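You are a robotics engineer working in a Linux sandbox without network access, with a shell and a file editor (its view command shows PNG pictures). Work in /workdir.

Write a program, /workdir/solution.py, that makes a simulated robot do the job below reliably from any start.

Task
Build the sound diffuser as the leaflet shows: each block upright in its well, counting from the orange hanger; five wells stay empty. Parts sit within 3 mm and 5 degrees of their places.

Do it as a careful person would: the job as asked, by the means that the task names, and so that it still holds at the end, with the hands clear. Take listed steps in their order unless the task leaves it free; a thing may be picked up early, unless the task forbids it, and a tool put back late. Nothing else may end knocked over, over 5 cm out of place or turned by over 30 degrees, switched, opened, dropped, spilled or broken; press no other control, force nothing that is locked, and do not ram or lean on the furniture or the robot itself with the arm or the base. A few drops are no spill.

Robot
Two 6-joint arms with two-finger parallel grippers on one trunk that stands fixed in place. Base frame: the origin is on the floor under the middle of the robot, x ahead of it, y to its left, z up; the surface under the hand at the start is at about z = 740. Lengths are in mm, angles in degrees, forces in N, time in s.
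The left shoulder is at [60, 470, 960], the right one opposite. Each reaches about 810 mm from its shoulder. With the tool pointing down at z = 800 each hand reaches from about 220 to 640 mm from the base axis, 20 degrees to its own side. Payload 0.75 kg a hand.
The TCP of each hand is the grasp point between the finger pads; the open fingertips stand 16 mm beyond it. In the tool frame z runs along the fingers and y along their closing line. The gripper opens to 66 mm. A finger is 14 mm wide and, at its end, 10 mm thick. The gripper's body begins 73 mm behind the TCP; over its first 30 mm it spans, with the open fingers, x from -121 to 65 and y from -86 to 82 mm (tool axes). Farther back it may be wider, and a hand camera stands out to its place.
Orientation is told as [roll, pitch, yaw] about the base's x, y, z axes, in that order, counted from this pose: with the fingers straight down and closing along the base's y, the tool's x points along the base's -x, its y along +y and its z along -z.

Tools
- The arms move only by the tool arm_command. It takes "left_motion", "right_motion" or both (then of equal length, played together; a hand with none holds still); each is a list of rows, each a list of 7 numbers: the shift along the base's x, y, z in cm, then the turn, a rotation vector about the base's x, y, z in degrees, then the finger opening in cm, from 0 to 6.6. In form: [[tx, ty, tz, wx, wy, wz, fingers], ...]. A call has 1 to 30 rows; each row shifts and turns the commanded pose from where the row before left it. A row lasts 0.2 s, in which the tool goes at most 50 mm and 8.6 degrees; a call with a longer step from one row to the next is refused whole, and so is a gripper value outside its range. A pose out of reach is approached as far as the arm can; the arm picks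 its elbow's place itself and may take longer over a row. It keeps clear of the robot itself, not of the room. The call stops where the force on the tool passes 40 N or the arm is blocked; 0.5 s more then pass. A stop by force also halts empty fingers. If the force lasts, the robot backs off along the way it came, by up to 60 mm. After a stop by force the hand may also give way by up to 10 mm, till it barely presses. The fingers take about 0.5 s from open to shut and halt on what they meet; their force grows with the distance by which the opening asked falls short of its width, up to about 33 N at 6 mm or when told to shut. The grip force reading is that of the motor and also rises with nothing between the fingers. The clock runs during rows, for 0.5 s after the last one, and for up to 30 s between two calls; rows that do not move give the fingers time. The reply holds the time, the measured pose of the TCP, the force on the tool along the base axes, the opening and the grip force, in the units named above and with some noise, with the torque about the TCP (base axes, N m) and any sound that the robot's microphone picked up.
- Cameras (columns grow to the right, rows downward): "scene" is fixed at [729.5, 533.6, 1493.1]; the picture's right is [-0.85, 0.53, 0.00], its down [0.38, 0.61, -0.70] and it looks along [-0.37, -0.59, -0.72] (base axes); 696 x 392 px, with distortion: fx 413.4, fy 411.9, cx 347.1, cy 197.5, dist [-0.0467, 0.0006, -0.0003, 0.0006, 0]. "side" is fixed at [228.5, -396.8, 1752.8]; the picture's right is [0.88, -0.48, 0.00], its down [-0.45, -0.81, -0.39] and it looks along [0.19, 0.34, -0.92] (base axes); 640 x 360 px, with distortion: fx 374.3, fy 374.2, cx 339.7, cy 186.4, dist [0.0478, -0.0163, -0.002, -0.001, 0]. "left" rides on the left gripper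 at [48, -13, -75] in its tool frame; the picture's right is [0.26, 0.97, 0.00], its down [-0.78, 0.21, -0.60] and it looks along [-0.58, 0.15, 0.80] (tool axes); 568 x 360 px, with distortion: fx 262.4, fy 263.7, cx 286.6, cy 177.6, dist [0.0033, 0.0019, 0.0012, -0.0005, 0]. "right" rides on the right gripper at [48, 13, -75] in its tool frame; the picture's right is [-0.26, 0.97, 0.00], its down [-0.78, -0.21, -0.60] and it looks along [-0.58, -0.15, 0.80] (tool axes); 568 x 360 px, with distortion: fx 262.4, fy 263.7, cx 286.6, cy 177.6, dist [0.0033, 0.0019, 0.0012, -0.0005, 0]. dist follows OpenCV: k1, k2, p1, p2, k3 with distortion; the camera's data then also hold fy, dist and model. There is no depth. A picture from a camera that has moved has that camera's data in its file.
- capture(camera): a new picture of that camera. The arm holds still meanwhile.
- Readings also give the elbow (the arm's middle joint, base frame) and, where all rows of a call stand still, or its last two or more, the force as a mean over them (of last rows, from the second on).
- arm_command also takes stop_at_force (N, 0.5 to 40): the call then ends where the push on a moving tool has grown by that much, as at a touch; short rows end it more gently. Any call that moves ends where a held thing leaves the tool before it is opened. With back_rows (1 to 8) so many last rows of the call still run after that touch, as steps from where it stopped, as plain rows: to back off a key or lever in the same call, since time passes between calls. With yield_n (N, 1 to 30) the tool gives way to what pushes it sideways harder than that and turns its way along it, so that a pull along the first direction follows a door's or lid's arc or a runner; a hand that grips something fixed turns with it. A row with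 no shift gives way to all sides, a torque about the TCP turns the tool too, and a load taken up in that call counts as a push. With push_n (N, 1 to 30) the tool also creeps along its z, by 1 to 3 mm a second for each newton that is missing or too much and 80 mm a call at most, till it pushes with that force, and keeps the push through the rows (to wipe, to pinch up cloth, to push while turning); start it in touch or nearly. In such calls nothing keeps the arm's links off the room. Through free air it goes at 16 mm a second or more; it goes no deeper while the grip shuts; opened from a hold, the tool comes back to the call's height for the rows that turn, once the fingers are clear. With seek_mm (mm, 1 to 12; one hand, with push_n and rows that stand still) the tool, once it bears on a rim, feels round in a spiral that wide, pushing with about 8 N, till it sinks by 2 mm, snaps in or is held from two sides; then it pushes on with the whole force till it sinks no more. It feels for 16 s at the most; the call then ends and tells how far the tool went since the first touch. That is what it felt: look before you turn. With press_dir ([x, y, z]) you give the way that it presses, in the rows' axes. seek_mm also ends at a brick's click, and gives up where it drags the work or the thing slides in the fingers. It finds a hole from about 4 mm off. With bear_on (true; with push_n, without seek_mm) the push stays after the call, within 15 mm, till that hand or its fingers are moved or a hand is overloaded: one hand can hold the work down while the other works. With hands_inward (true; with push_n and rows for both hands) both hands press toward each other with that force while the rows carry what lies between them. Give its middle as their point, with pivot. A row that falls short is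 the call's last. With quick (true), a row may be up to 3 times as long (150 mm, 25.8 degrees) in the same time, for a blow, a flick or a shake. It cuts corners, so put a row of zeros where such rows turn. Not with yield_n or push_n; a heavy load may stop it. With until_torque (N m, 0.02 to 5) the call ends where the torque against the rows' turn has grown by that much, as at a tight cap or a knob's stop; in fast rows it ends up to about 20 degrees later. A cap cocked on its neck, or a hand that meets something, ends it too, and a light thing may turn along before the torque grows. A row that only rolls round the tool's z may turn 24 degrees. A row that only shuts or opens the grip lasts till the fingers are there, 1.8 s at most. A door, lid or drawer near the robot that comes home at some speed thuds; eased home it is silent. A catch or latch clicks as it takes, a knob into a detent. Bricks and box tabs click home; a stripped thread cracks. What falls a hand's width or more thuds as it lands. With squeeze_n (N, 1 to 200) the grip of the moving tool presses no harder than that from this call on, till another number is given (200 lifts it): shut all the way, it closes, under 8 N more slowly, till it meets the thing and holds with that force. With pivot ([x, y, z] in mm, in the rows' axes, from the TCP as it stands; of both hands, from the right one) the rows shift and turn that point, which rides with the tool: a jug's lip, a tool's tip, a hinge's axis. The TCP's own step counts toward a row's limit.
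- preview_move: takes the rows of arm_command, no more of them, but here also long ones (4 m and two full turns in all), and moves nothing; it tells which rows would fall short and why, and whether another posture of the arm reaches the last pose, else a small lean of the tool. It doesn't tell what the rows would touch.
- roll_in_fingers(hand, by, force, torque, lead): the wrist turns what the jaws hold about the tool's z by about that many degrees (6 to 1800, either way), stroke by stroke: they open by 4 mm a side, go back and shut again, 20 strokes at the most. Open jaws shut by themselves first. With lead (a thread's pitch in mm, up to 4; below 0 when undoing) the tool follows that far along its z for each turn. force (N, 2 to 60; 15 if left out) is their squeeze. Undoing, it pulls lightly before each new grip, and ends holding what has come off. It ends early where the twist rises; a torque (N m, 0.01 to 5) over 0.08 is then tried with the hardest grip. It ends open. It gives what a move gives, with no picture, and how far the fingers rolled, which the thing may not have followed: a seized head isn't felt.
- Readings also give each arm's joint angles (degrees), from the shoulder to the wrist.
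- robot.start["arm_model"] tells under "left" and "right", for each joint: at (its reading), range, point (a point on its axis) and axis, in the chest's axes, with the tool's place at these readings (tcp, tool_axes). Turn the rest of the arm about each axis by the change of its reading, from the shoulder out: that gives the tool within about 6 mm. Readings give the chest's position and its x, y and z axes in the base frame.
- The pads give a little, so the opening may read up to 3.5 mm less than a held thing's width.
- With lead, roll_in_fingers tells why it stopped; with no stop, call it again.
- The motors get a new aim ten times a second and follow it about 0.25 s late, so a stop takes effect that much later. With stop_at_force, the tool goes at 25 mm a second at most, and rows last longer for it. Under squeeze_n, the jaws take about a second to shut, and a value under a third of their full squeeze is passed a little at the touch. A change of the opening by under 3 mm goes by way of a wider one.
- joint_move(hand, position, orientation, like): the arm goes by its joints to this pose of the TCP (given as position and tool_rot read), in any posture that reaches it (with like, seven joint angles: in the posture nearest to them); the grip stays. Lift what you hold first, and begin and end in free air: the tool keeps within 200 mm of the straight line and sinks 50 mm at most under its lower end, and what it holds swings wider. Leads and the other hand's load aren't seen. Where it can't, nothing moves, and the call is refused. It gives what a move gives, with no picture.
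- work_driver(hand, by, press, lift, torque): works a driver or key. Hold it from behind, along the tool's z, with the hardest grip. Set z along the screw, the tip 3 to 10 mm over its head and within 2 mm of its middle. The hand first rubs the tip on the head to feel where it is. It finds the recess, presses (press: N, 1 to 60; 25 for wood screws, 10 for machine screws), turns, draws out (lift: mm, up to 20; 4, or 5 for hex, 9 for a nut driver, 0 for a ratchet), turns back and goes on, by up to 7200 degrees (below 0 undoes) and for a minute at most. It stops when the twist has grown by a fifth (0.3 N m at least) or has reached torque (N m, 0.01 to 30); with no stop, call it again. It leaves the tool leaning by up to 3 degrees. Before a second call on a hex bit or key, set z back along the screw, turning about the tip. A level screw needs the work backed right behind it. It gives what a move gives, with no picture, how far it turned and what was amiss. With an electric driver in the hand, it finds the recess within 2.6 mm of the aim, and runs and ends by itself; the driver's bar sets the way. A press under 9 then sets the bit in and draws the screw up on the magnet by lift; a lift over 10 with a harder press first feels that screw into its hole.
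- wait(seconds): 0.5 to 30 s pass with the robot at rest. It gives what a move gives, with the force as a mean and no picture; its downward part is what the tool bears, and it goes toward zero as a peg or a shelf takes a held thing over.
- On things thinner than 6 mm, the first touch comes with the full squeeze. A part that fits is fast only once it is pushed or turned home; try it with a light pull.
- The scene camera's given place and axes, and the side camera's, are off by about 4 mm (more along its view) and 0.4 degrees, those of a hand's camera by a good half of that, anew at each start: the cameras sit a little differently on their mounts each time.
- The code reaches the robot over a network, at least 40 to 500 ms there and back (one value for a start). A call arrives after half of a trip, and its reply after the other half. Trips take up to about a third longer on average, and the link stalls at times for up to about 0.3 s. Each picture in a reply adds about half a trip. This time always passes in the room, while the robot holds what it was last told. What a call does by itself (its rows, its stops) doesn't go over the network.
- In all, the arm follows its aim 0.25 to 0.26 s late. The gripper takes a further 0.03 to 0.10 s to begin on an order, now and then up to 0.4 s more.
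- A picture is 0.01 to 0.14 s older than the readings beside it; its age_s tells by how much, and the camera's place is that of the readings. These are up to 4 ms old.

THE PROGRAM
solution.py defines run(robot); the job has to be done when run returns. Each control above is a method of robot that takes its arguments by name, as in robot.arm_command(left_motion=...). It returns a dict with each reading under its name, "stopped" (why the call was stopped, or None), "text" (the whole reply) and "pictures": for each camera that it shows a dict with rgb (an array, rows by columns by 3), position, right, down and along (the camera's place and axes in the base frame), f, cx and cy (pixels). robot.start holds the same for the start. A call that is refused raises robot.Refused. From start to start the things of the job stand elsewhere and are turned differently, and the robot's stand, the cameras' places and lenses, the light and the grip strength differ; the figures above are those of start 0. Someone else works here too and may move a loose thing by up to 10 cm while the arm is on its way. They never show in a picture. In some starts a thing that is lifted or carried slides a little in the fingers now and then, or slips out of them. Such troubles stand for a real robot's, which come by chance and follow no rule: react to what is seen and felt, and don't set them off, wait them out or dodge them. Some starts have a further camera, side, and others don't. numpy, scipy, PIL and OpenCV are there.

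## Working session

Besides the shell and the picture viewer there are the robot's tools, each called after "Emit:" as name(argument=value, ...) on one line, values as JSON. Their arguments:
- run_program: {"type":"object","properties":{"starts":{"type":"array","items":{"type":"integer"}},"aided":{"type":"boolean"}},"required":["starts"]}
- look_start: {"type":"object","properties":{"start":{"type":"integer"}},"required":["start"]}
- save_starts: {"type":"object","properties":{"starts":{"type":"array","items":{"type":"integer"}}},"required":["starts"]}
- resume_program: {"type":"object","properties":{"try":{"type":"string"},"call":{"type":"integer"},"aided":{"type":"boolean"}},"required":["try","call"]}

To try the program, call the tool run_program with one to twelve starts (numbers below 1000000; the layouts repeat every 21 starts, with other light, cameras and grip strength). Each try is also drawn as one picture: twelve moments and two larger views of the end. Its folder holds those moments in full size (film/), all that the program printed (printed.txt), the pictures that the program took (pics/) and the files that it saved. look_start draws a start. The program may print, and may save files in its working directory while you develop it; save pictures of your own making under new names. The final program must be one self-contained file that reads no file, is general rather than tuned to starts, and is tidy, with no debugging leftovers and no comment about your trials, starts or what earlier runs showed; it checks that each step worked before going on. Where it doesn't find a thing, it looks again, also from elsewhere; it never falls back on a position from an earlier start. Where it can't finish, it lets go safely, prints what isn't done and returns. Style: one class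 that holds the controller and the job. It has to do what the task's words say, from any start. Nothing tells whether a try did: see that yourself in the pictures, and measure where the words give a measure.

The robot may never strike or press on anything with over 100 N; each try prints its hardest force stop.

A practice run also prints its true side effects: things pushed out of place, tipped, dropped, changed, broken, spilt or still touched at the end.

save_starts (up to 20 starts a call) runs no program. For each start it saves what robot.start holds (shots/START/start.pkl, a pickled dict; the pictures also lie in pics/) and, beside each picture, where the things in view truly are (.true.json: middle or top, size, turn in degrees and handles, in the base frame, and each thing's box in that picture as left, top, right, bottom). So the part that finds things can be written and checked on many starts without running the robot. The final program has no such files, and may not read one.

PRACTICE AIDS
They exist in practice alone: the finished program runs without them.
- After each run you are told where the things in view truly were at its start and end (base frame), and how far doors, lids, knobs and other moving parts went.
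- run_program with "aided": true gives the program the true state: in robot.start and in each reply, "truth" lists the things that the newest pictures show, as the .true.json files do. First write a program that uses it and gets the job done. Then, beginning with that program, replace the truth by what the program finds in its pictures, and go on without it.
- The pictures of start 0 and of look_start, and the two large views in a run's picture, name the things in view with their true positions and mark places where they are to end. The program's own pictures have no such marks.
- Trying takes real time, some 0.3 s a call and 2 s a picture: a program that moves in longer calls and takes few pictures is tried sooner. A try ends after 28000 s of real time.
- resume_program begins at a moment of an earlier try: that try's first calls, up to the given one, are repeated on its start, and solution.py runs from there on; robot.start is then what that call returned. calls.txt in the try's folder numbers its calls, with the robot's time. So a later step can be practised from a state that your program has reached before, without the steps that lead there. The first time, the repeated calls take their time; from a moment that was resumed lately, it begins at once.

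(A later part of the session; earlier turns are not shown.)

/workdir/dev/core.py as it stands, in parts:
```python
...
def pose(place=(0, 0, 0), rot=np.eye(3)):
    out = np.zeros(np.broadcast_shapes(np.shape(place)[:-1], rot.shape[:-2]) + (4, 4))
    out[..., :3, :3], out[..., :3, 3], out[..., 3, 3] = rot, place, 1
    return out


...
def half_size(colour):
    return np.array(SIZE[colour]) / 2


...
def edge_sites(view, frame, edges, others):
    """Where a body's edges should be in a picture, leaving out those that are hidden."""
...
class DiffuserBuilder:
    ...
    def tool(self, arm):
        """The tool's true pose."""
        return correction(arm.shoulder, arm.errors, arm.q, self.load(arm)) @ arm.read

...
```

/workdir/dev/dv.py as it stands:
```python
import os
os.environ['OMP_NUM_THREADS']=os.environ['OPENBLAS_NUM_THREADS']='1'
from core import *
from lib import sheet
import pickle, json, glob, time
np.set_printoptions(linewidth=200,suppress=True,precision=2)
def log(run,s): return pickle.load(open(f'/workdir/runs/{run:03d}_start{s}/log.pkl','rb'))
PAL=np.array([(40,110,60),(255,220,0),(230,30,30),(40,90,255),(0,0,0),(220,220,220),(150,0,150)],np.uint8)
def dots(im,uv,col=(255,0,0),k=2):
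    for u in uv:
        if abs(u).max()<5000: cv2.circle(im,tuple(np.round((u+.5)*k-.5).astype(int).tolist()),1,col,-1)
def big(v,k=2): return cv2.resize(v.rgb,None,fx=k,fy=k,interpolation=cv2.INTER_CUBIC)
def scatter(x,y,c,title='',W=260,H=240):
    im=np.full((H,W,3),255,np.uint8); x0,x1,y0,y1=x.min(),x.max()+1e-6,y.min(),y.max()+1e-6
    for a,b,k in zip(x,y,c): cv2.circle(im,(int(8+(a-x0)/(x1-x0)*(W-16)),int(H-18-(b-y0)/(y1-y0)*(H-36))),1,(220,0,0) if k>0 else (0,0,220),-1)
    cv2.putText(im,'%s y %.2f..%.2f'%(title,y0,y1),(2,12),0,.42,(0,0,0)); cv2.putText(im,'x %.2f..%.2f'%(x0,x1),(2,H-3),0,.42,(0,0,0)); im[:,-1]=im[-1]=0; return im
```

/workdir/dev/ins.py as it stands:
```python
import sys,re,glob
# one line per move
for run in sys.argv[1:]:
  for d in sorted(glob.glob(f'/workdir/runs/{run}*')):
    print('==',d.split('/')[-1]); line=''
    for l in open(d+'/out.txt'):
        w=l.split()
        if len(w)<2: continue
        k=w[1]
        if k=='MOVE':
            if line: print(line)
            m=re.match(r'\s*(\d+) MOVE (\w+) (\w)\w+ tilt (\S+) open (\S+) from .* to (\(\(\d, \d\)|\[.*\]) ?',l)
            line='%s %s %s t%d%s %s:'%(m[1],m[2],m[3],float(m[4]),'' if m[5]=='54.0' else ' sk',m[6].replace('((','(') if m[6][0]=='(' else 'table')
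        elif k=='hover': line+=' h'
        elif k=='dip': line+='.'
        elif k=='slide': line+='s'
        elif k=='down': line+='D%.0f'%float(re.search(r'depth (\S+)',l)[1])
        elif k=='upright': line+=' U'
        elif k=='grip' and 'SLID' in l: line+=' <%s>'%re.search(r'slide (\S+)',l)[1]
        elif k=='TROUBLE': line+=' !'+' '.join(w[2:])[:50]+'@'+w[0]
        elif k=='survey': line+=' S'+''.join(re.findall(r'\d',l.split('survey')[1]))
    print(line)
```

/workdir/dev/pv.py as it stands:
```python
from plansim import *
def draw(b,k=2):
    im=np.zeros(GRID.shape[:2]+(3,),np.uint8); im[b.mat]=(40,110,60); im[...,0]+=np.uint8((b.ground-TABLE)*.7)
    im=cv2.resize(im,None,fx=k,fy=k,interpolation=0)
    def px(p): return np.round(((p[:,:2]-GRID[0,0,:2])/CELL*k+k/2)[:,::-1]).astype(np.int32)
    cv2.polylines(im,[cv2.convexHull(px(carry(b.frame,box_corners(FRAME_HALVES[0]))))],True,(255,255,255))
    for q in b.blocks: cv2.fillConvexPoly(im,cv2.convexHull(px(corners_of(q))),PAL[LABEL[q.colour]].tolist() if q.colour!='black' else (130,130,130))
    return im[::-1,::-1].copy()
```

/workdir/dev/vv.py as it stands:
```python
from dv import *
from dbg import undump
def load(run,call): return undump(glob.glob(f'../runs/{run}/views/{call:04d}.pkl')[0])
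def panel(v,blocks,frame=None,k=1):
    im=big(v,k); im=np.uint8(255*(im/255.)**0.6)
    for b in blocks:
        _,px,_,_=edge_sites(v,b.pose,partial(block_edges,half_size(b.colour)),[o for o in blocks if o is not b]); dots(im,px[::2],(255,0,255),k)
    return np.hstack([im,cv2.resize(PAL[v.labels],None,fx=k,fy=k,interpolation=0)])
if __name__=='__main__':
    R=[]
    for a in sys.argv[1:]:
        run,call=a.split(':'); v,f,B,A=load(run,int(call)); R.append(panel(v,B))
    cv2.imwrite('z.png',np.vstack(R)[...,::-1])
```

```bash
cd /workdir/dev; python ins.py 016
```

```text
== 016_start17
 S5555
92 yellow r t25 (0, 4): !a yellow block is not where it should be@97 S5555
147 yellow r t20 (0, 4): h.sD8 U
169 yellow l t25 (2, 3): h..sD5D6D11 U
196 yellow l t10 (3, 2): h...sD8 U
225 yellow l t15 (1, 0): h..sD7D8 U
251 blue l t15 table:
272 yellow l t35 (4, 1): h.sD4 h.sD8 U
303 red r t50 (0, 2): h..sD3 h...sD4D5 h.sD6D9 U
347 red l t20 (3, 3): h..sD5D11 U
375 red r t20 (1, 4): h..sD8 U
403 red r t35 (2, 1): h.sD6D9 U
428 red r t35 sk (4, 0): <11.1> <1.9> h.sD6D9 U
456 blue l t30 (1, 2): <1.9> <1.7> h..sD5D10 U
487 blue l t20 (0, 0): h.sD8 U
512 blue l t35 (2, 4): h...sD8 U
545 blue l t5 (3, 1): h.sD8 U
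570 blue l t55 sk (4, 3): h..sD4D9 U !the blue block is not seated@601 S5555
650 black r t55 table:
667 black r t45 (0, 3): h...sD5D5D5 h <9.9> h.sD5D4D4D4 h <12.7> h..sD9 U
739 black r t10 (3, 4): h.sD8 U !the black block is not seated@763 S5555
812 black r t0 table:
828 black l t25 (1, 1): h <1.7>...sD5D9 U
860 black r t20 (4, 2): h..sD4D4D5 h <8.5> h h.sD7D9 U
912 black r t20 table: <2.3> <2.4>
933 black l t10 (2, 0): h..sD7D10 U
== 016_start19
 S5555
92 yellow l t0 table:
111 yellow r t25 (0, 4): h.sD7D10 U
139 yellow l t25 (2, 3): h.sD7D9 U
167 yellow l t10 (1, 0): h..sD7D8 U
198 yellow l t10 (3, 2): h...sD8 U
226 yellow l t0 (4, 1): h..sD8 U
251 red r t52 (0, 2): <1.8> <1.7> h <1.7> h h..sD9 U
285 red r t15 (3, 3): <1.5> h..sD7D8 U
315 red r t25 (1, 4): <1.6> <1.5> h h h.sD7D10 U
356 red r t40 sk (2, 1): <1.5> <1.9> <2.0> h...sD6D10 U
387 red r t5 table:
407 red r t35 (4, 0): h h h.sD8 U
444 blue l t35 (1, 2): h....sD8 U
477 blue l t25 (0, 0): h.sD6D10 U
505 blue r t10 (2, 4): h..sD7D10 U
534 blue l t40 (3, 1): h.sD7D9 U
561 blue l t45 (4, 3): <2.2> <3.9> h <7.7> h <11.1> h...sD8 U
602 black r t50 (0, 3): <3.2> <2.6> h...sD5D5D4 h <8.8> h.sD9 U
648 black r t10 (3, 4): h.sD6D9 U
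672 black l t30 (1, 1): <5.4> h..sD6D10 U
704 black r t20 (4, 2): h..sD7D10 U
732 black l t35 (2, 0): h..sD8 U S4555 S4555 S4555 !a yellow block is missing@886 S3555 S3555 S3555 !a yellow block is missing@1003 S5555
== 016_start20
 S5554 S5555
126 yellow r t25 sk table: <6.8>
144 yellow r t52 (0, 4): <1.8> h...sD7D11 U
174 yellow l t20 (2, 3): h..sD4D4 h...sD8 U
214 yellow l t10 (1, 0): h..sD5D11 U
239 yellow l t5 (3, 2): h.sD8 U
266 blue l t5 table:
285 yellow l t50 (4, 1): <1.6> h h..sD8 U
327 red r t40 (1, 4): !a red block is not where it should be@334 S5555
382 red r t40 (1, 4): h..sD5D5 h..sD8 U
417 red l t47 sk (0, 2): <2.1> <2.0> h..sD8 U
442 red r t30 (3, 3): h h...sD8 U
479 red r t0 table:
496 red l t30 (2, 1): h h h h...sD8 U
542 black r t25 table:
561 red r t45 table: <1.6> <1.7> <1.6>
587 red l t40 (4, 0): h h h h..sD8 U
632 blue l t40 (2, 4): <1.8> <2.6> h <1.8> h <2.0> h <2.2> h h...sD8 U
684 blue l t30 (1, 2): h..sD7D8 U
712 blue l t25 (0, 0): h..sD8 U
739 blue l t15 (4, 3): h..sD7D10 U
766 blue l t5 (3, 1): h h <27.0>. h <4.7> h <20.4> <1.8> h.sD5D10 U
832 black l t52 (0, 3): h..sD5D8 U
858 black l t30 (3, 4): <2.3> h <4.4> h h h..sD6D9 U
905 black r t0 table:
924 black l t25 (1, 1): h...sD4D4 h <3.5> h.sD8 U
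970 black r t40 (4, 2): <4.6> <6.1> h <6.1> h <13.8> h <11.0> h <2.8> <4.3> h.sD7D8 U
1028 black r t57 table: <8.5>
1049 black l t10 (2, 0): h..sD7D11 U S4555 S4555 S4555 !a yellow block is missing@1203 S4555 S4555 S4555 !a yellow block is missing@1319
== 016_start9
 S5555
92 yellow l t30 (1, 0): h h...sD8 U
125 yellow r t20 (0, 4): h h.sD7D9 U
157 yellow l t-15 (4, 1): h..sD7D10 U
186 blue r t0 table:
206 yellow r t5 (2, 3): h..sD7D9 U
231 blue l t20 table:
250 yellow l t30 (3, 2): h..sD4D6D8 U
283 red r t0 (3, 3): h..sD7D10 U
312 red r t25 (0, 2): h <3.9> h..sD5D11 U
343 red r t10 (2, 1): h...sD10 U
374 red r t5 (4, 0): h.sD7D10 U
401 red r t0 sk (1, 4): <9.7> <2.9> h...sD5D5 h.sD6D9 U
439 blue r t45 (0, 0): <1.9> h <3.0> h...sD8 U
470 blue r t15 (1, 2): h h..sD8 U
508 blue l t25 (3, 1): h...sD4D4D5 h <10.8> h <3.2> h..sD10 U
559 blue l t5 table: <1.6>
581 blue r t5 (2, 4): h h..sD7D9 U
614 blue l t40 (4, 3): h <1.6> h.sD9 U
648 black r t30 (1, 1): h....sD5D5 h <5.9> h..sD8 U
700 black r t0 (3, 4): h..sD7D10 U
725 black r t40 (2, 0): <1.7> <1.7> h <1.9>....sD5D10 U
763 black r t25 (0, 3): h..sD6D10 U
789 black l t55 (4, 2): <2.3> <2.1> <5.4> h..sD5D9 U S4555 S4555 S4555 !a yellow block is missing@954 S4555 S4555 S4555 !a yellow block is missing@1073 S4555 S4555 S4555 !a yellow block is missing@1191
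```

View /workdir/runs/016_start20/film.png

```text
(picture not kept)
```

```bash
cd /workdir/dev; grep inspect ../runs/016_start9/out.txt | head -20; grep inspect ../runs/016_start19/out.txt | grep yellow; grep inspect ../runs/016_start20/out.txt | tail -5; awk '$1>=92 && $1<=97' ../runs/016_start17/out.txt | grep -v found;  awk '$1>=327 && $1<=334' ../runs/016_start20/out.txt | grep -v found;  awk '$1>=590 && $1<=601 || $1>=755 && $1<=763' ../runs/016_start17/out.txt; grep -E "inspect (blue \(4|black \(3)" ../runs/016_start17/out.txt
```

```text
 837   inspect black (0, 3) [ 0.3 -0.5 -0.1 -0.4 -1.   0.3] 376 395 0.95 WAS IS
 837   inspect black (1, 1) [-0.  -0.9 -0.3 -0.4 -0.6 -0. ] 324 361 0.97 WAS IS
 837   inspect black (2, 0) [-0.4 -0.7 -0.1  0.  -0.2  0.3] 407 460 0.95 WAS IS
 837   inspect black (3, 4) [-0.2  1.4 -1.9  3.  -0.6  0.6] 41 54 0.98 WAS IS
 837   inspect black (4, 2) [-0.3  0.3 -0.8  0.1 -0.1  0.5] 375 397 1.00 WAS IS
 837   inspect blue (0, 0) [-0.3 -0.   0.1 -0.1 -0.9  0.8] 261 269 0.97 WAS IS
 837   inspect blue (1, 2) [ 1.2 -0.9 -0.9  0.2 -1.  -0. ] 250 285 0.87 WAS IS
 837   inspect blue (2, 4) [-0.2 -0.3  0.1 -0.2 -1.5  0.1] 47 48 1.00 WAS IS
 837   inspect blue (3, 1) [ 0.  -0.1 -0.5 -0.3 -0.3  0.4] 384 407 0.82 WAS IS
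 837   inspect blue (4, 3) [ 0.9 -0.1 -1.  -0.3 -0.9  0.4] 124 150 0.95 WAS IS
 837   inspect red (0, 2) [ 0.1  0.5  0.3  0.3 -0.6 -0.3] 56 57 1.00 WAS IS
 837   inspect red (1, 4) [ 0.7 -0.3 -0.8 -0.7 -1.1 -0.5] 99 115 0.96 WAS IS
 837   inspect red (2, 1) [-0.8  0.3  0.8  0.8  1.6 -0.4] 81 106 0.78 WAS IS
 837   inspect red (3, 3) [-0.2 -0.3 -0.2 -0.3  0.1 -0.1] 85 90 0.87 WAS IS
 837   inspect red (4, 0) [ 1.1  0.   0.1 -0.3 -1.7 -0.4] 148 167 0.92 WAS IS
 837   inspect yellow (0, 4) [-0.2  0.2  0.4  1.2  0.2 -2. ] 43 50 0.73 WAS IS
 837   inspect yellow (1, 0) [-0.9  0.5  0.9  1.3 -1.7  0.4] 48 64 0.78 WAS IS
 837   inspect yellow (2, 3) [ 0.   0.2 -0.1 -0.7  0.8 -0.5] 89 102 0.96 WAS IS
 837   inspect yellow (3, 2) [-0.5 -0.2 -0.2  0.5 -1.1  1.7] 45 61 0.63 WAS 
 837   inspect yellow (4, 1) [ 0.5  0.6  0.9  1.5 -2.9  0.6] 131 149 0.91 WAS IS
 768   inspect yellow (0, 4) [-0.3  1.5  0.1 -1.9 -0.1 -2. ] 43 63 0.73 WAS IS
 768   inspect yellow (1, 0) [-0.1 -0.3  0.2 -1.   0.5 -0.6] 41 51 0.92 WAS IS
 768   inspect yellow (2, 3) [-0.4  1.   0.5 -0.3 -0.3 -0.2] 93 111 0.92 WAS IS
 768   inspect yellow (3, 2) [-0.6  1.9  2.9  0.6 -1.   0.8] 43 55 0.67 WAS 
 768   inspect yellow (4, 1) [ 0.7 -0.6 -0.6  1.9 -2.9  1.3] 106 123 0.85 WAS IS
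 782   inspect yellow (0, 4) [ 0.3  1.3 -0.4 -2.2  0.  -1.9] 47 63 0.72 WAS IS
 782   inspect yellow (1, 0) [ 0.1  0.2  0.1 -0.2  0.3 -0.3] 43 51 0.92 WAS IS
 782   inspect yellow (2, 3) [-0.3  1.2 -0.   0.1 -0.  -0.5] 99 116 0.92 WAS IS
 782   inspect yellow (3, 2) [-0.3  1.6  2.2 -0.2 -0.   0.3] 28 40 0.66  
 782   inspect yellow (4, 1) [ 0.8 -0.4 -0.4  1.7 -3.6  1.3] 103 125 0.85 WAS IS
 900   inspect yellow (0, 4) [ 0.3  1.5 -0.3 -1.2 -0.5 -1.6] 47 65 0.67 WAS 
 900   inspect yellow (1, 0) [ 0.1  0.2 -0.4 -0.6  0.5 -0.4] 40 51 0.90 WAS IS
 900   inspect yellow (2, 3) [-0.2  1.   0.1 -0.5 -0.5 -0.3] 101 118 0.95 WAS IS
 900   inspect yellow (3, 2) [-0.3  1.8  2.3  1.5 -0.2  0.6] 43 53 0.60  
 900   inspect yellow (4, 1) [ 0.9 -0.3 -0.6  1.7 -3.4  1.2] 108 125 0.85 WAS IS
1017   inspect yellow (0, 4) [-0.2  1.8  0.1 -2.3 -0.1 -2.3] 47 63 0.81  IS
1017   inspect yellow (1, 0) [-0.2  0.2  0.6 -0.5  0.9 -0.7] 44 52 0.92 WAS IS
1017   inspect yellow (2, 3) [-0.5  1.5  0.5 -0.  -0.4 -0.4] 98 116 0.91 WAS IS
1017   inspect yellow (3, 2) [-0.6  2.1  2.6 -0.1  0.   0.4] 37 46 0.71  IS
1017   inspect yellow (4, 1) [ 0.8 -0.3 -0.3  1.2 -3.1  1. ] 104 127 0.84 WAS IS
1061   inspect yellow (0, 4) [ 0.7  0.8  0.3  1.6 -0.7  0.9] 85 92 1.00 WAS IS
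1061   inspect yellow (1, 0) [ 0.1 -0.1  0.1 -0.   0.   0. ] 2 2 1.00 WAS 
1061   inspect yellow (2, 3) [-0.1  0.5 -0.6 -3.  -1.8 -1. ] 85 92 1.00 WAS IS
1061   inspect yellow (3, 2) [-0.8  0.5  0.6  1.3 -0.4 -0.3] 46 47 1.00 WAS IS
1061   inspect yellow (4, 1) [ 0.6 -0.2  0.4  1.  -4.3  1.1] 99 112 0.92 WAS IS
1217   inspect yellow (0, 4) [-0.2 -1.   0.  -0.8 -0.3  0. ] 43 52 0.85 WAS IS
1217   inspect yellow (1, 0) [ 0.7 -0.2  0.1 -0.3  0.5 -0.3] 45 52 0.88 WAS IS
1217   inspect yellow (2, 3) [ 0.  -0.   0.2 -1.3 -0.7 -1. ] 94 116 0.94 WAS IS
1217   inspect yellow (3, 2) [ 0.4  1.   4.1  2.1 -1.3  1. ] 47 56 0.64  
1217   inspect yellow (4, 1) [ 0.9 -0.2 -0.7  1.9 -3.8  0.9] 100 128 0.85 WAS IS
  92 survey [5, 5, 5, 5]
  92 MOVE yellow right tilt 25.0 open 54.0 from [ 344. -132.] 145 to ((0, 4), array([-1,  1])) 0 cost 1.0
  95   strangers 0 0 422
  97   confirm [-1.2  0.1 -0.   0.   0.  -1.1] 2 78 0.00
  97 TROUBLE a yellow block is not where it should be
 327   confirm [ 1.3  0.5 -0.5  0.1 -0.3  0. ] 39 57 1.00
 327 MOVE red right tilt 40.0 open 54.0 from [ 547. -214.] 85 to ((1, 4), array([ 1, -1])) 0 cost 0.9
 332   strangers 0 0 305
 334   confirm [-0.   0.2 -0.1  0.   0.  -0.6] 7 66 0.00
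 334 TROUBLE a red block is not where it should be
 590    aim back [ 2.1 -0.1] depth -6.6 rot [ 5.6 -6.1 -0. ] F [ 0.6 -3.4  1.8]
 591    aim back [2.2 0.2] depth -4.8 rot [ 5.6 -6.1 -0. ] F [ 0.2 -3.2  1.5]
 592    aim back [1.9 0.7] depth -4.0 rot [ 5.6 -6.1 -0.1] F [ 1.  -2.7  1. ]
 593    dip back [1.8 1.2] depth 0.4 rot [ 5.5 -6.2 -0.1] F [-1.4  2.5  2.5]
 594    dip back [2.  1.3] depth 3.5 rot [ 5.6 -6.2 -0.1] F [-1.4  3.6  3.4]
 595    slide back [0.5 2.1] depth 3.5 rot [ 5.5 -6.4  0.3] F [1.  6.4 2.8]
 596    down back [0.6 1.5] depth 4.0 rot [ 5.6 -6.8  0.2] F [0.  6.2 6.4]
 597    down back [ 1.1 -0.2] depth 8.8 rot [ 5.2 -7.2  0.2] F [1.3 6.7 5.7]
 598    upright back [0.5 0.1] depth 10.7 rot [ 0.7 -0.6 -0.3] F [  4.3 -11.6  -6.4]
 601   confirm [-0.9 -0.4  1.3 -0.9  7.4 -0.7] 41 67 1.00
 601 TROUBLE the blue block is not seated
 755   grip [ 0.4  0.5 -0.7  0.  -0.3 -0.1] 72 108 0.94 7 slide 1.1 
 756    aim back [2.1 1.2] depth -6.4 rot [-5.6 -6.4 -0.1] F [1.4 0.4 3. ]
 757    dip back [2.  0.9] depth 2.5 rot [-5.7 -6.4  0. ] F [0.9 1.2 2.7]
 758    slide back [-0.7 -0.6] depth 3.3 rot [-5.8 -6.5 -0.3] F [ 1.2 -0.9  2.3]
 759    down back [-0.4 -0.5] depth 8.1 rot [-5.8 -6.7 -0.3] F [ 3.1 -1.1  3.3]
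 760    upright back [-0.9 -0. ] depth 11.3 rot [-0.7 -0.5 -0.3] F [ 8.1 10.7 -2.3]
 763   confirm [-5.   3.3 -0.1  3.7  5.5 -3.4] 60 90 0.96
 763 TROUBLE the black block is not seated
 112   inspect black (3, 4) [-1.5  2.9  1.5 -4.4 -1.4  1.1] 122 327 0.05  
 112   inspect blue (4, 3) [-0.2  0.   3.4 -0.5 -1.1 -0.8] 104 266 0.00  
 615   inspect black (3, 4) [-4.   1.1 -0.9 -2.5 -3.4  1.3] 65 204 0.05  
 615   inspect blue (4, 3) [ 0.5 -0.5 -1.3 -0.  -0.4  0.8] 224 252 0.98 WAS IS
 777   inspect black (3, 4) [-0.   0.5 -1.3  1.1 -0.1  0.8] 228 273 0.97 WAS IS
 777   inspect blue (4, 3) [ 0.   0.4 -1.2  0.1 -0.1  1.3] 218 258 0.98 WAS IS
 972   inspect black (3, 4) [ 0.5 -0.  -1.4  1.1 -0.2  1. ] 228 280 0.95 WAS IS
 972   inspect blue (4, 3) [ 0.9 -1.2 -0.8  0.1 -1.2 -0.3] 151 179 0.99 WAS IS
```

```bash
cd /workdir/dev; c=$(grep inspect ../runs/016_start9/out.txt | head -1 | awk '{print $1}'); ls ../runs/016_start9/views | awk -v c=$c '$1+0>c-10 && $1+0<=c'; python vv.py 016_start9:$((c-4)) 016_start9:$c 016_start17:97 
```

```text
0829.pkl
0831.pkl
0833.pkl
0835.pkl
0837.pkl
```

View /workdir/dev/z.png

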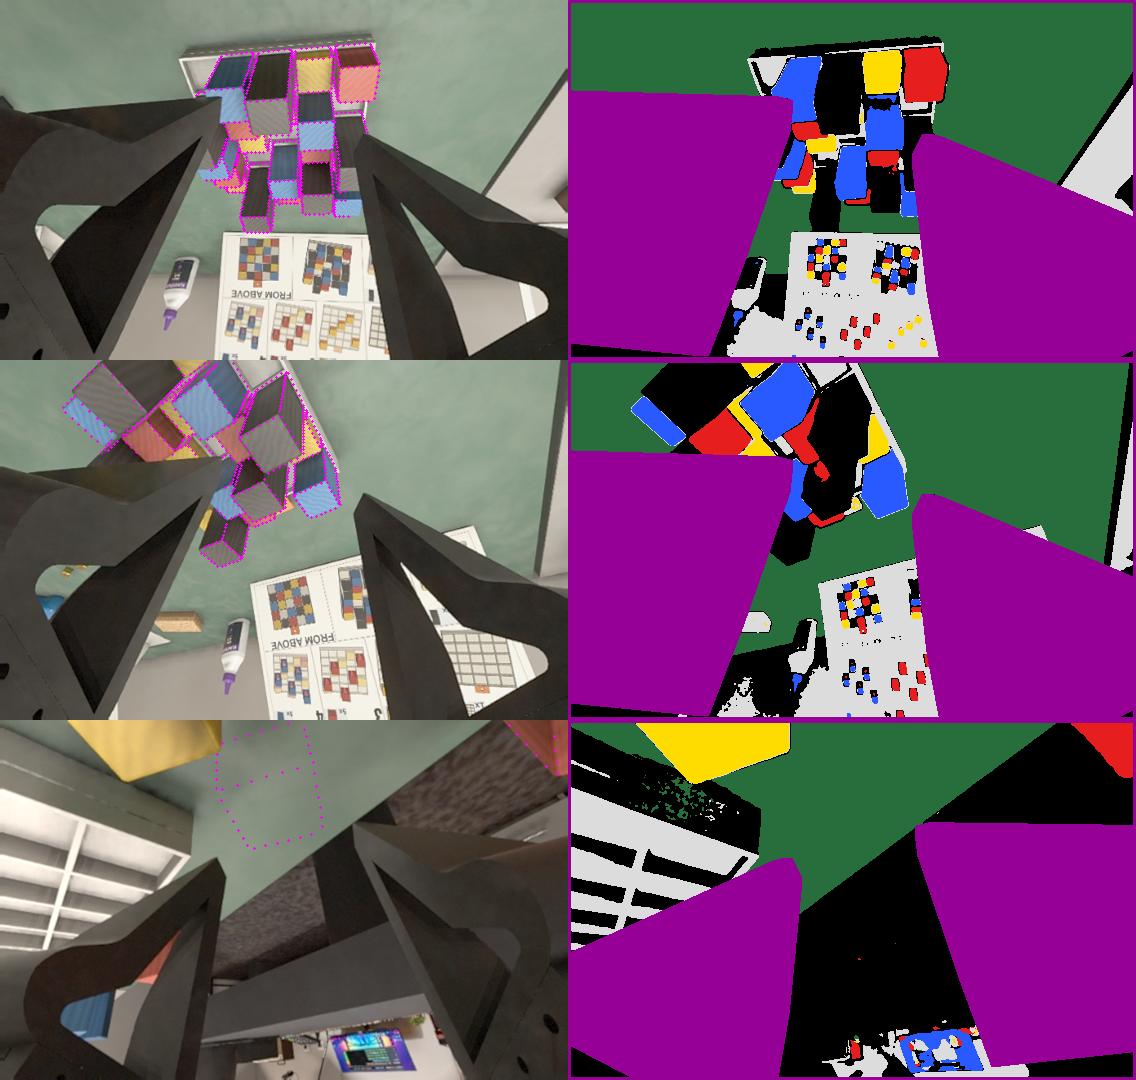

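```bash
cd /workdir/dev; awk '$1>=766 && $1<=831 || $1>=970 && $1<=1028' ../runs/016_start20/out.txt | cut -c1-150
```

```text
 766   confirm [ 1.6  0.3 -1.3  0.1 -0.7  0.3] 82 89 1.00
 766 MOVE blue left tilt 5.0 open 54.0 from [361. 122.] 0 to ((3, 1), array([-1, -1])) 1 cost 0.1
 769   strangers 0 0 801
 771   confirm [ 0.2  0.1  0.4 -0.  -0.  -1.9] 82 112 1.00
 772    settle [1.3 0.8 0.1] [ 0.  -0.2  0.4] F [ 0.  -2.2  2.8]
 774   gripped 37.0 lies [ 1.1  1.  -0.6 -0.  -0.1 -0.1] fit [-0.5  0.4  0.8 -0.1  0.  -0.6] 75 90
 774   grip [-0.1 -0.1  0.1 -0.   0.  -0.2] 76 91 0.99 0 slide 0.2 
 777   grip [-0.  -0.1 -0.5 -0.1 -0.1 -0.1] 89 91 1.00 0 slide 0.5 
 777   frame [-0.1  0.  -0. ] 45 47 [0.2 0.1 0.2] 0 8
 779    settle [ 0.2 -0.5  1.7] [-0.1 -0.4 -0.1] F [ 1.  -0.9  3.3]
 780   grip [-0.1 -0.1 -0.3 -0.1 -0.2 -0.2] 85 91 0.92 0 slide 0.4 
 781    low back [ 0.1 -0.3] depth -15.5 rot [-0.1 -0.2 -0. ] F [ 1.5 -1.4  2.9]
 782    hover back [3.6 2.2] depth -7.4 rot [ 5.7 -6.2  0.2] F [ 2.5 -0.3  3.1]
 783   grip [ 0.2  0.1 -0.5  0.  -0.2 -0.1] 78 91 0.64 7 slide 0.6 
 784    aim back [1.1 2.9] depth -3.3 rot [ 5.9 -6.1  0.1] F [ 3.6 -2.5  1.8]
 785    aim back [0.6 3.5] depth -2.3 rot [ 6.  -6.   0.1] F [-5.2  6.7  1.7]
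 786    aim back [0.5 3.8] depth -0.7 rot [ 6.4 -5.6  0.2] F [-9.1 10.  -0.4]
 788    hover back [2.4 2.6] depth -6.8 rot [ 6. -6.  0.] F [ 1.  -1.3  2.3]
 789   grip [ 0.6  0.2 27.   0.  -0.3  0. ] 37 67 0.77 7 slide 27.0 SLID
 790    aim back [-0.  -0.4] depth -32.4 rot [ 5.9 -6.4 -0.1] F [ 1.8 -1.6  2.4]
 791    aim back [0.6 0.2] depth -30.7 rot [ 5.9 -6.4 -0.1] F [ 0.8 -1.8  2.8]
 792    aim back [2.6 2.7] depth -28.9 rot [ 6.  -6.3 -0.2] F [ 1.1 -2.3  1.7]
 793    dip back [8.5 0.4] depth -22.1 rot [ 5.2 -8.1 -0.4] F [-5.1  2.8 24.3]
 795    hover back [ 8.6 -0.7] depth -22.7 rot [ 5.1 -7.3  0. ] F [ 0.8  0.1 14.9]
 796   grip [-1.   0.1 -2.3  0.3  4.6 -0. ] 38 67 0.80 7 slide 4.7 SLID
 797    aim back [ 4.5 -0.8] depth -21.3 rot [ 4.9 -3.1  0.2] F [ 5.7 -5.  15.3]
 798    aim back [ 2.5 -0.5] depth -20.6 rot [ 4.6 -3.3  0. ] F [ 5.6 -6.3 14.4]
 799    aim back [ 1.6 -0.3] depth -20.2 rot [ 4.4 -3.5 -0. ] F [ 6.1 -6.  14.8]
 800    aim back [ 1.3 -0.5] depth -20.0 rot [ 4.2 -3.8 -0.1] F [ 6.2 -8.1 15.5]
 801    aim back [ 0.  -0.4] depth -19.4 rot [ 4.  -3.8 -0.3] F [ 4.6 -7.4 16.2]
 802    aim back [-0.4 -0.2] depth -19.1 rot [ 4.  -3.8 -0.4] F [ 1.7 -5.9 16.7]
 804    hover back [-0.  -2.4] depth -17.1 rot [ 6.  -6.6 -0.6] F [-3.8  2.6 15.3]
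 805   grip [ 0.3 -0.1  3.4  0.2 -3.8 -0. ] 39 65 0.58 7 slide 4.6 
 806    aim back [ 0.2 -2.4] depth -17.0 rot [ 6.  -6.7 -0.5] F [-4.   1.3 16.5]
 807    aim back [ 0.2 -2.4] depth -16.9 rot [ 6.  -6.7 -0.6] F [-5.4  0.7 18.7]
 808    aim back [ 0.3 -2.3] depth -16.8 rot [ 5.8 -6.8 -0.8] F [-4.8 -0.8 20.1]
 809    aim back [ 0.4 -2.2] depth -16.8 rot [ 5.7 -6.8 -0.8] F [-6.8 -0.7 20.5]
 810    aim back [ 1.1 -2.3] depth -16.8 rot [ 5.4 -6.9 -1. ] F [-7.2 -0.4 22.3]
 811    aim back [ 2.9 -2.1] depth -17.0 rot [ 5.1 -7.1 -1. ] F [-5.8 -1.8 22.7]
 815   grip [ -0.7  -0.4 -20.4  -0.1  -0.4   0. ] 68 83 0.71 1 slide 20.4 SLID
 815   frame [0.3 0.1 0.1] 41 41 [0.2 0.1 0.2] 0 8
 818    settle [ 0.5 -0.3 -0. ] [-0.1 -0.1 -0.2] F [ 1.7 -1.   3.2]
 819   grip [ 0.5  0.1 -1.7  0.1 -0.5 -0.1] 78 87 0.91 0 slide 1.8 SLID
 820    settle [ 0.   0.  -1.3] [-0.  -0.1  0.1] F [-8.8  7.9 -0.9]
 821   grip [ 0.1 -0.  -0.2 -0.  -0.1 -0.2] 77 87 0.97 0 slide 0.3 
 822    low back [0.3 1.1] depth -14.9 rot [-0.1 -0.1  0.1] F [ 1.9 -1.8  2.7]
 823    hover back [2.7 1.9] depth -6.7 rot [ 5.8 -6.   0.2] F [ 1.6 -0.4  2.6]
 824   grip [ 0.3  0.1 -0.2  0.1 -0.1  0.1] 71 88 0.66 7 slide 0.4 
 825    dip back [2. 2.] depth 3.2 rot [ 5.8 -6.1  0.2] F [ 2.3 -0.8  2.2]
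 826    slide back [0.3 0.8] depth 3.7 rot [ 6.2 -6.2  0.4] F [-3.9  7.8  0.7]
 827    down back [0.4 0.4] depth 5.1 rot [ 6.2 -6.3  0.2] F [-1.6  5.5  5.5]
 828    down back [0.7 0.2] depth 10.4 rot [ 6.3 -6.3  0.3] F [0.8 3.7 3.2]
 829    upright back [ 0.1 -0.7] depth 10.2 rot [ 0.4 -0.6 -0.1] F [ 3.  -3.7 -5.3]
 970   confirm [ 1.5  1.  -1.3  0.5 -1.2  0.2] 71 78 0.95
 970 MOVE black right tilt 40.0 open 54.0 from [ 622. -166.] -7 to ((4, 2), array([-1,  1])) 91 cost 0.5
 975   strangers 0 0 159
 977   confirm [ 0.6  0.6 -0.6 -0.  -0.  -0.7] 64 64 0.98
 978    settle [-0.4  0.1  1. ] [ 0.3 -0.1  0.2] F [-1.4 -2.3  1.9]
 980   gripped 37.3 lies [-2.4 -0.7 -3.  -0.1  0.2 -0. ] fit [ 1.2  0.3  0.9  0.2 -0.3 -0. ] 37 64
 980   grip [ 0.3 -0.   4.4  0.  -1.3  0. ] 46 65 0.88 7 slide 4.6 SLID
 983   grip [-0.2 -0.2 -6.   0.1  0.5  0.1] 63 64 1.00 1 slide 6.1 SLID
 983   frame [ 0.7 -0.2  0.1] 24 26 [0.3 0.2 0.2] 0 6
 983   frame [ 0.7 -0.2  0.1] 24 26 [0.3 0.2 0.2] 0 6
 985   grip [ 0.4  0.  -0.1  0.1  0.1 -0.1] 64 64 1.00 0 slide 0.5 
 985   frame [ 0.5  0.3 -0.1] 18 18 [0.4 0.2 0.4] 0 4
 985   frame [ 0.5  0.3 -0.1] 17 17 [0.4 0.3 0.4] 0 4
 987   grip [ 0.3  0.1 -0.2  0.1  0.2 -0. ] 60 64 1.00 0 slide 0.6 
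 987   frame [ 0.3 -1.   0.1] 55 56 [0.2 0.2 0.1] 0 7
 989    settle [ 1.4 -0.8  1.9] [ 0.2 -0.2 -0.5] F [0.4 1.8 3. ]
 990   grip [ 0.2  0.   0.   0.2  0.3 -0.1] 59 64 1.00 0 slide 0.6 
 991    low back [-0.6 -1.4] depth -16.1 rot [ 0.4 -0.  -0. ] F [1.5 0.4 2.9]
 992    hover back [2.4 1.5] depth -7.9 rot [-5.7 -6.2 -0.1] F [0.9 0.1 3.2]
 993   grip [-0.5  0.1  1.2 -0.   5.9 -0.1] 44 65 0.94 7 slide 6.1 SLID
 994    aim back [-0.3  7.5] depth -1.5 rot [-12.   -5.9  -0.2] F [ -8.9 -11.2   0.2]
 995    aim back [1.9 5. ] depth -1.4 rot [-12.   -6.1   0.1] F [ -9.4 -11.8  -0.7]
 996    aim back [2.6 3.5] depth -1.1 rot [-12.  -6.   0.] F [ -9.2 -11.4  -0.1]
 997    aim back [2.8 3.1] depth -1.5 rot [-12.  -6.   0.] F [ -8.4 -11.4  -0.2]
 999    hover back [1.3 3.9] depth -5.1 rot [-6.2 -6.   0.2] F [-3.  -3.2  2.2]
1000   grip [  2.3   0.1 -11.6   0.2  -6.1  -0. ] 41 63 0.87 7 slide 13.8 SLID
1002    hover back [1.9 2.5] depth -7.1 rot [-6. -6.  0.] F [-1.2 -2.4  1.7]
1003   grip [-0.  -0.  10.8  0.   2.3 -0. ] 50 64 0.85 7 slide 11.0 SLID
1004    aim back [-0.4  4.5] depth -11.6 rot [-8.6 -5.7 -0. ] F [ -9.5 -10.5  -1. ]
1005    aim back [1.5 1.3] depth -9.6 rot [-8.6 -5.7  0.1] F [ -8.4 -11.4  -0.4]
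1007    hover back [3.4 2. ] depth -7.5 rot [-5.7 -6.2  0.2] F [ 0.6 -0.6  2.3]
1008   grip [-0.3 -0.1  0.5 -0.   2.7 -0. ] 46 65 0.91 7 slide 2.8 SLID
1009    aim back [0.7 3.2] depth -4.3 rot [-8.4 -6.3  0.2] F [-2.6 -4.5  1.2]
1010    aim back [0.5 3.3] depth -0.2 rot [-8.7 -6.1  0.3] F [ -8.8 -10.4  -0.1]
1014   grip [ 0.  -0.2 -1.  -0.2 -4.5  0.1] 64 64 1.00 0 slide 4.3 SLID
1014   frame [0.4 0.6 0. ] 27 27 [0.3 0.2 0.2] 0 6
1016    settle [-0.8  1.1  2.3] [0.2 0.  0.1] F [0.4 0.1 2.7]
1017   grip [ 0.   0.1  0.1  0.1  0.3 -0.1] 60 64 1.00 0 slide 0.3 
1018    low back [ 2.  -0.1] depth -15.2 rot [ 0.2 -0.2 -0.3] F [0.7 0.3 2.4]
1019    hover back [2.7 1.8] depth -8.2 rot [-5.6 -6.3  0.1] F [0.9 0.4 2.2]
1020   grip [ 0.1  0.1  0.2  0.   0.4 -0.1] 53 64 0.94 6 slide 0.5 
1021    dip back [2.4 1.4] depth 2.5 rot [-5.6 -6.3  0.2] F [-0.4  1.3  2.3]
1022    slide back [ 0.6 -0. ] depth 5.0 rot [-5.8 -6.4  0. ] F [ -5.7 -10.4   1.6]
1023    down back [ 0.5 -1.8] depth 7.1 rot [-5.7 -6.6 -0.1] F [-1.3 -3.8  2.7]
1024    down back [ 0.8 -1.8] depth 7.8 rot [-5.7 -6.6 -0.1] F [ 0.4 -2.8  2.9]
1025    upright back [-0.3 -1.3] depth 8.7 rot [-0.4 -0.6 -0.2] F [-1.5  1.3  1.5]
1028   confirm [ 0.7  0.7 -1.4 -0.1 -0.7 -0.1] 65 66 1.00
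1028 MOVE black right tilt 57.5 open 54.0 from [ 685. -141.] 72 to [372.  28.] 1 cost 3.3
```

```bash
cd /workdir/dev; cat > hv.py <<'E'
from vv import *
from pv import builder
def held(run,call):
    v,f,B,A=load(run,call); a=A[v.name]; k=a['held']
    return v,f,B,a,k
if __name__=='__main__':
    R=[]
    for s in sys.argv[1:]:
        run,call=s.split(':'); v,f,B,a,k=held(run,int(call))
        if k is None: k=min(B,key=lambda k:np.linalg.norm(k.pose[:2,3]-v.tool[:2,3]))
        im=np.uint8(255*(v.rgb/255.)**0.55); im=cv2.resize(im,None,fx=2,fy=2,interpolation=cv2.INTER_CUBIC)
        _,px,_,_=edge_sites(v,k.pose,partial(block_edges,half_size(k.colour)),[]); dots(im,px,(255,0,255),2)
        im=im[:460,250:900]; cv2.putText(im,s,(5,450),0,.6,(255,255,255)); R.append(im)
    R+=[0*R[0]]*(-len(R)%2)
    cv2.imwrite('z.png',np.vstack([np.hstack(R[i:i+2]) for i in range(0,len(R),2)])[...,::-1])
E
python hv.py 016_start20:777 016_start20:789 016_start20:980 016_start20:983 016_start20:993 016_start20:1020
```

```text
(no output)
```

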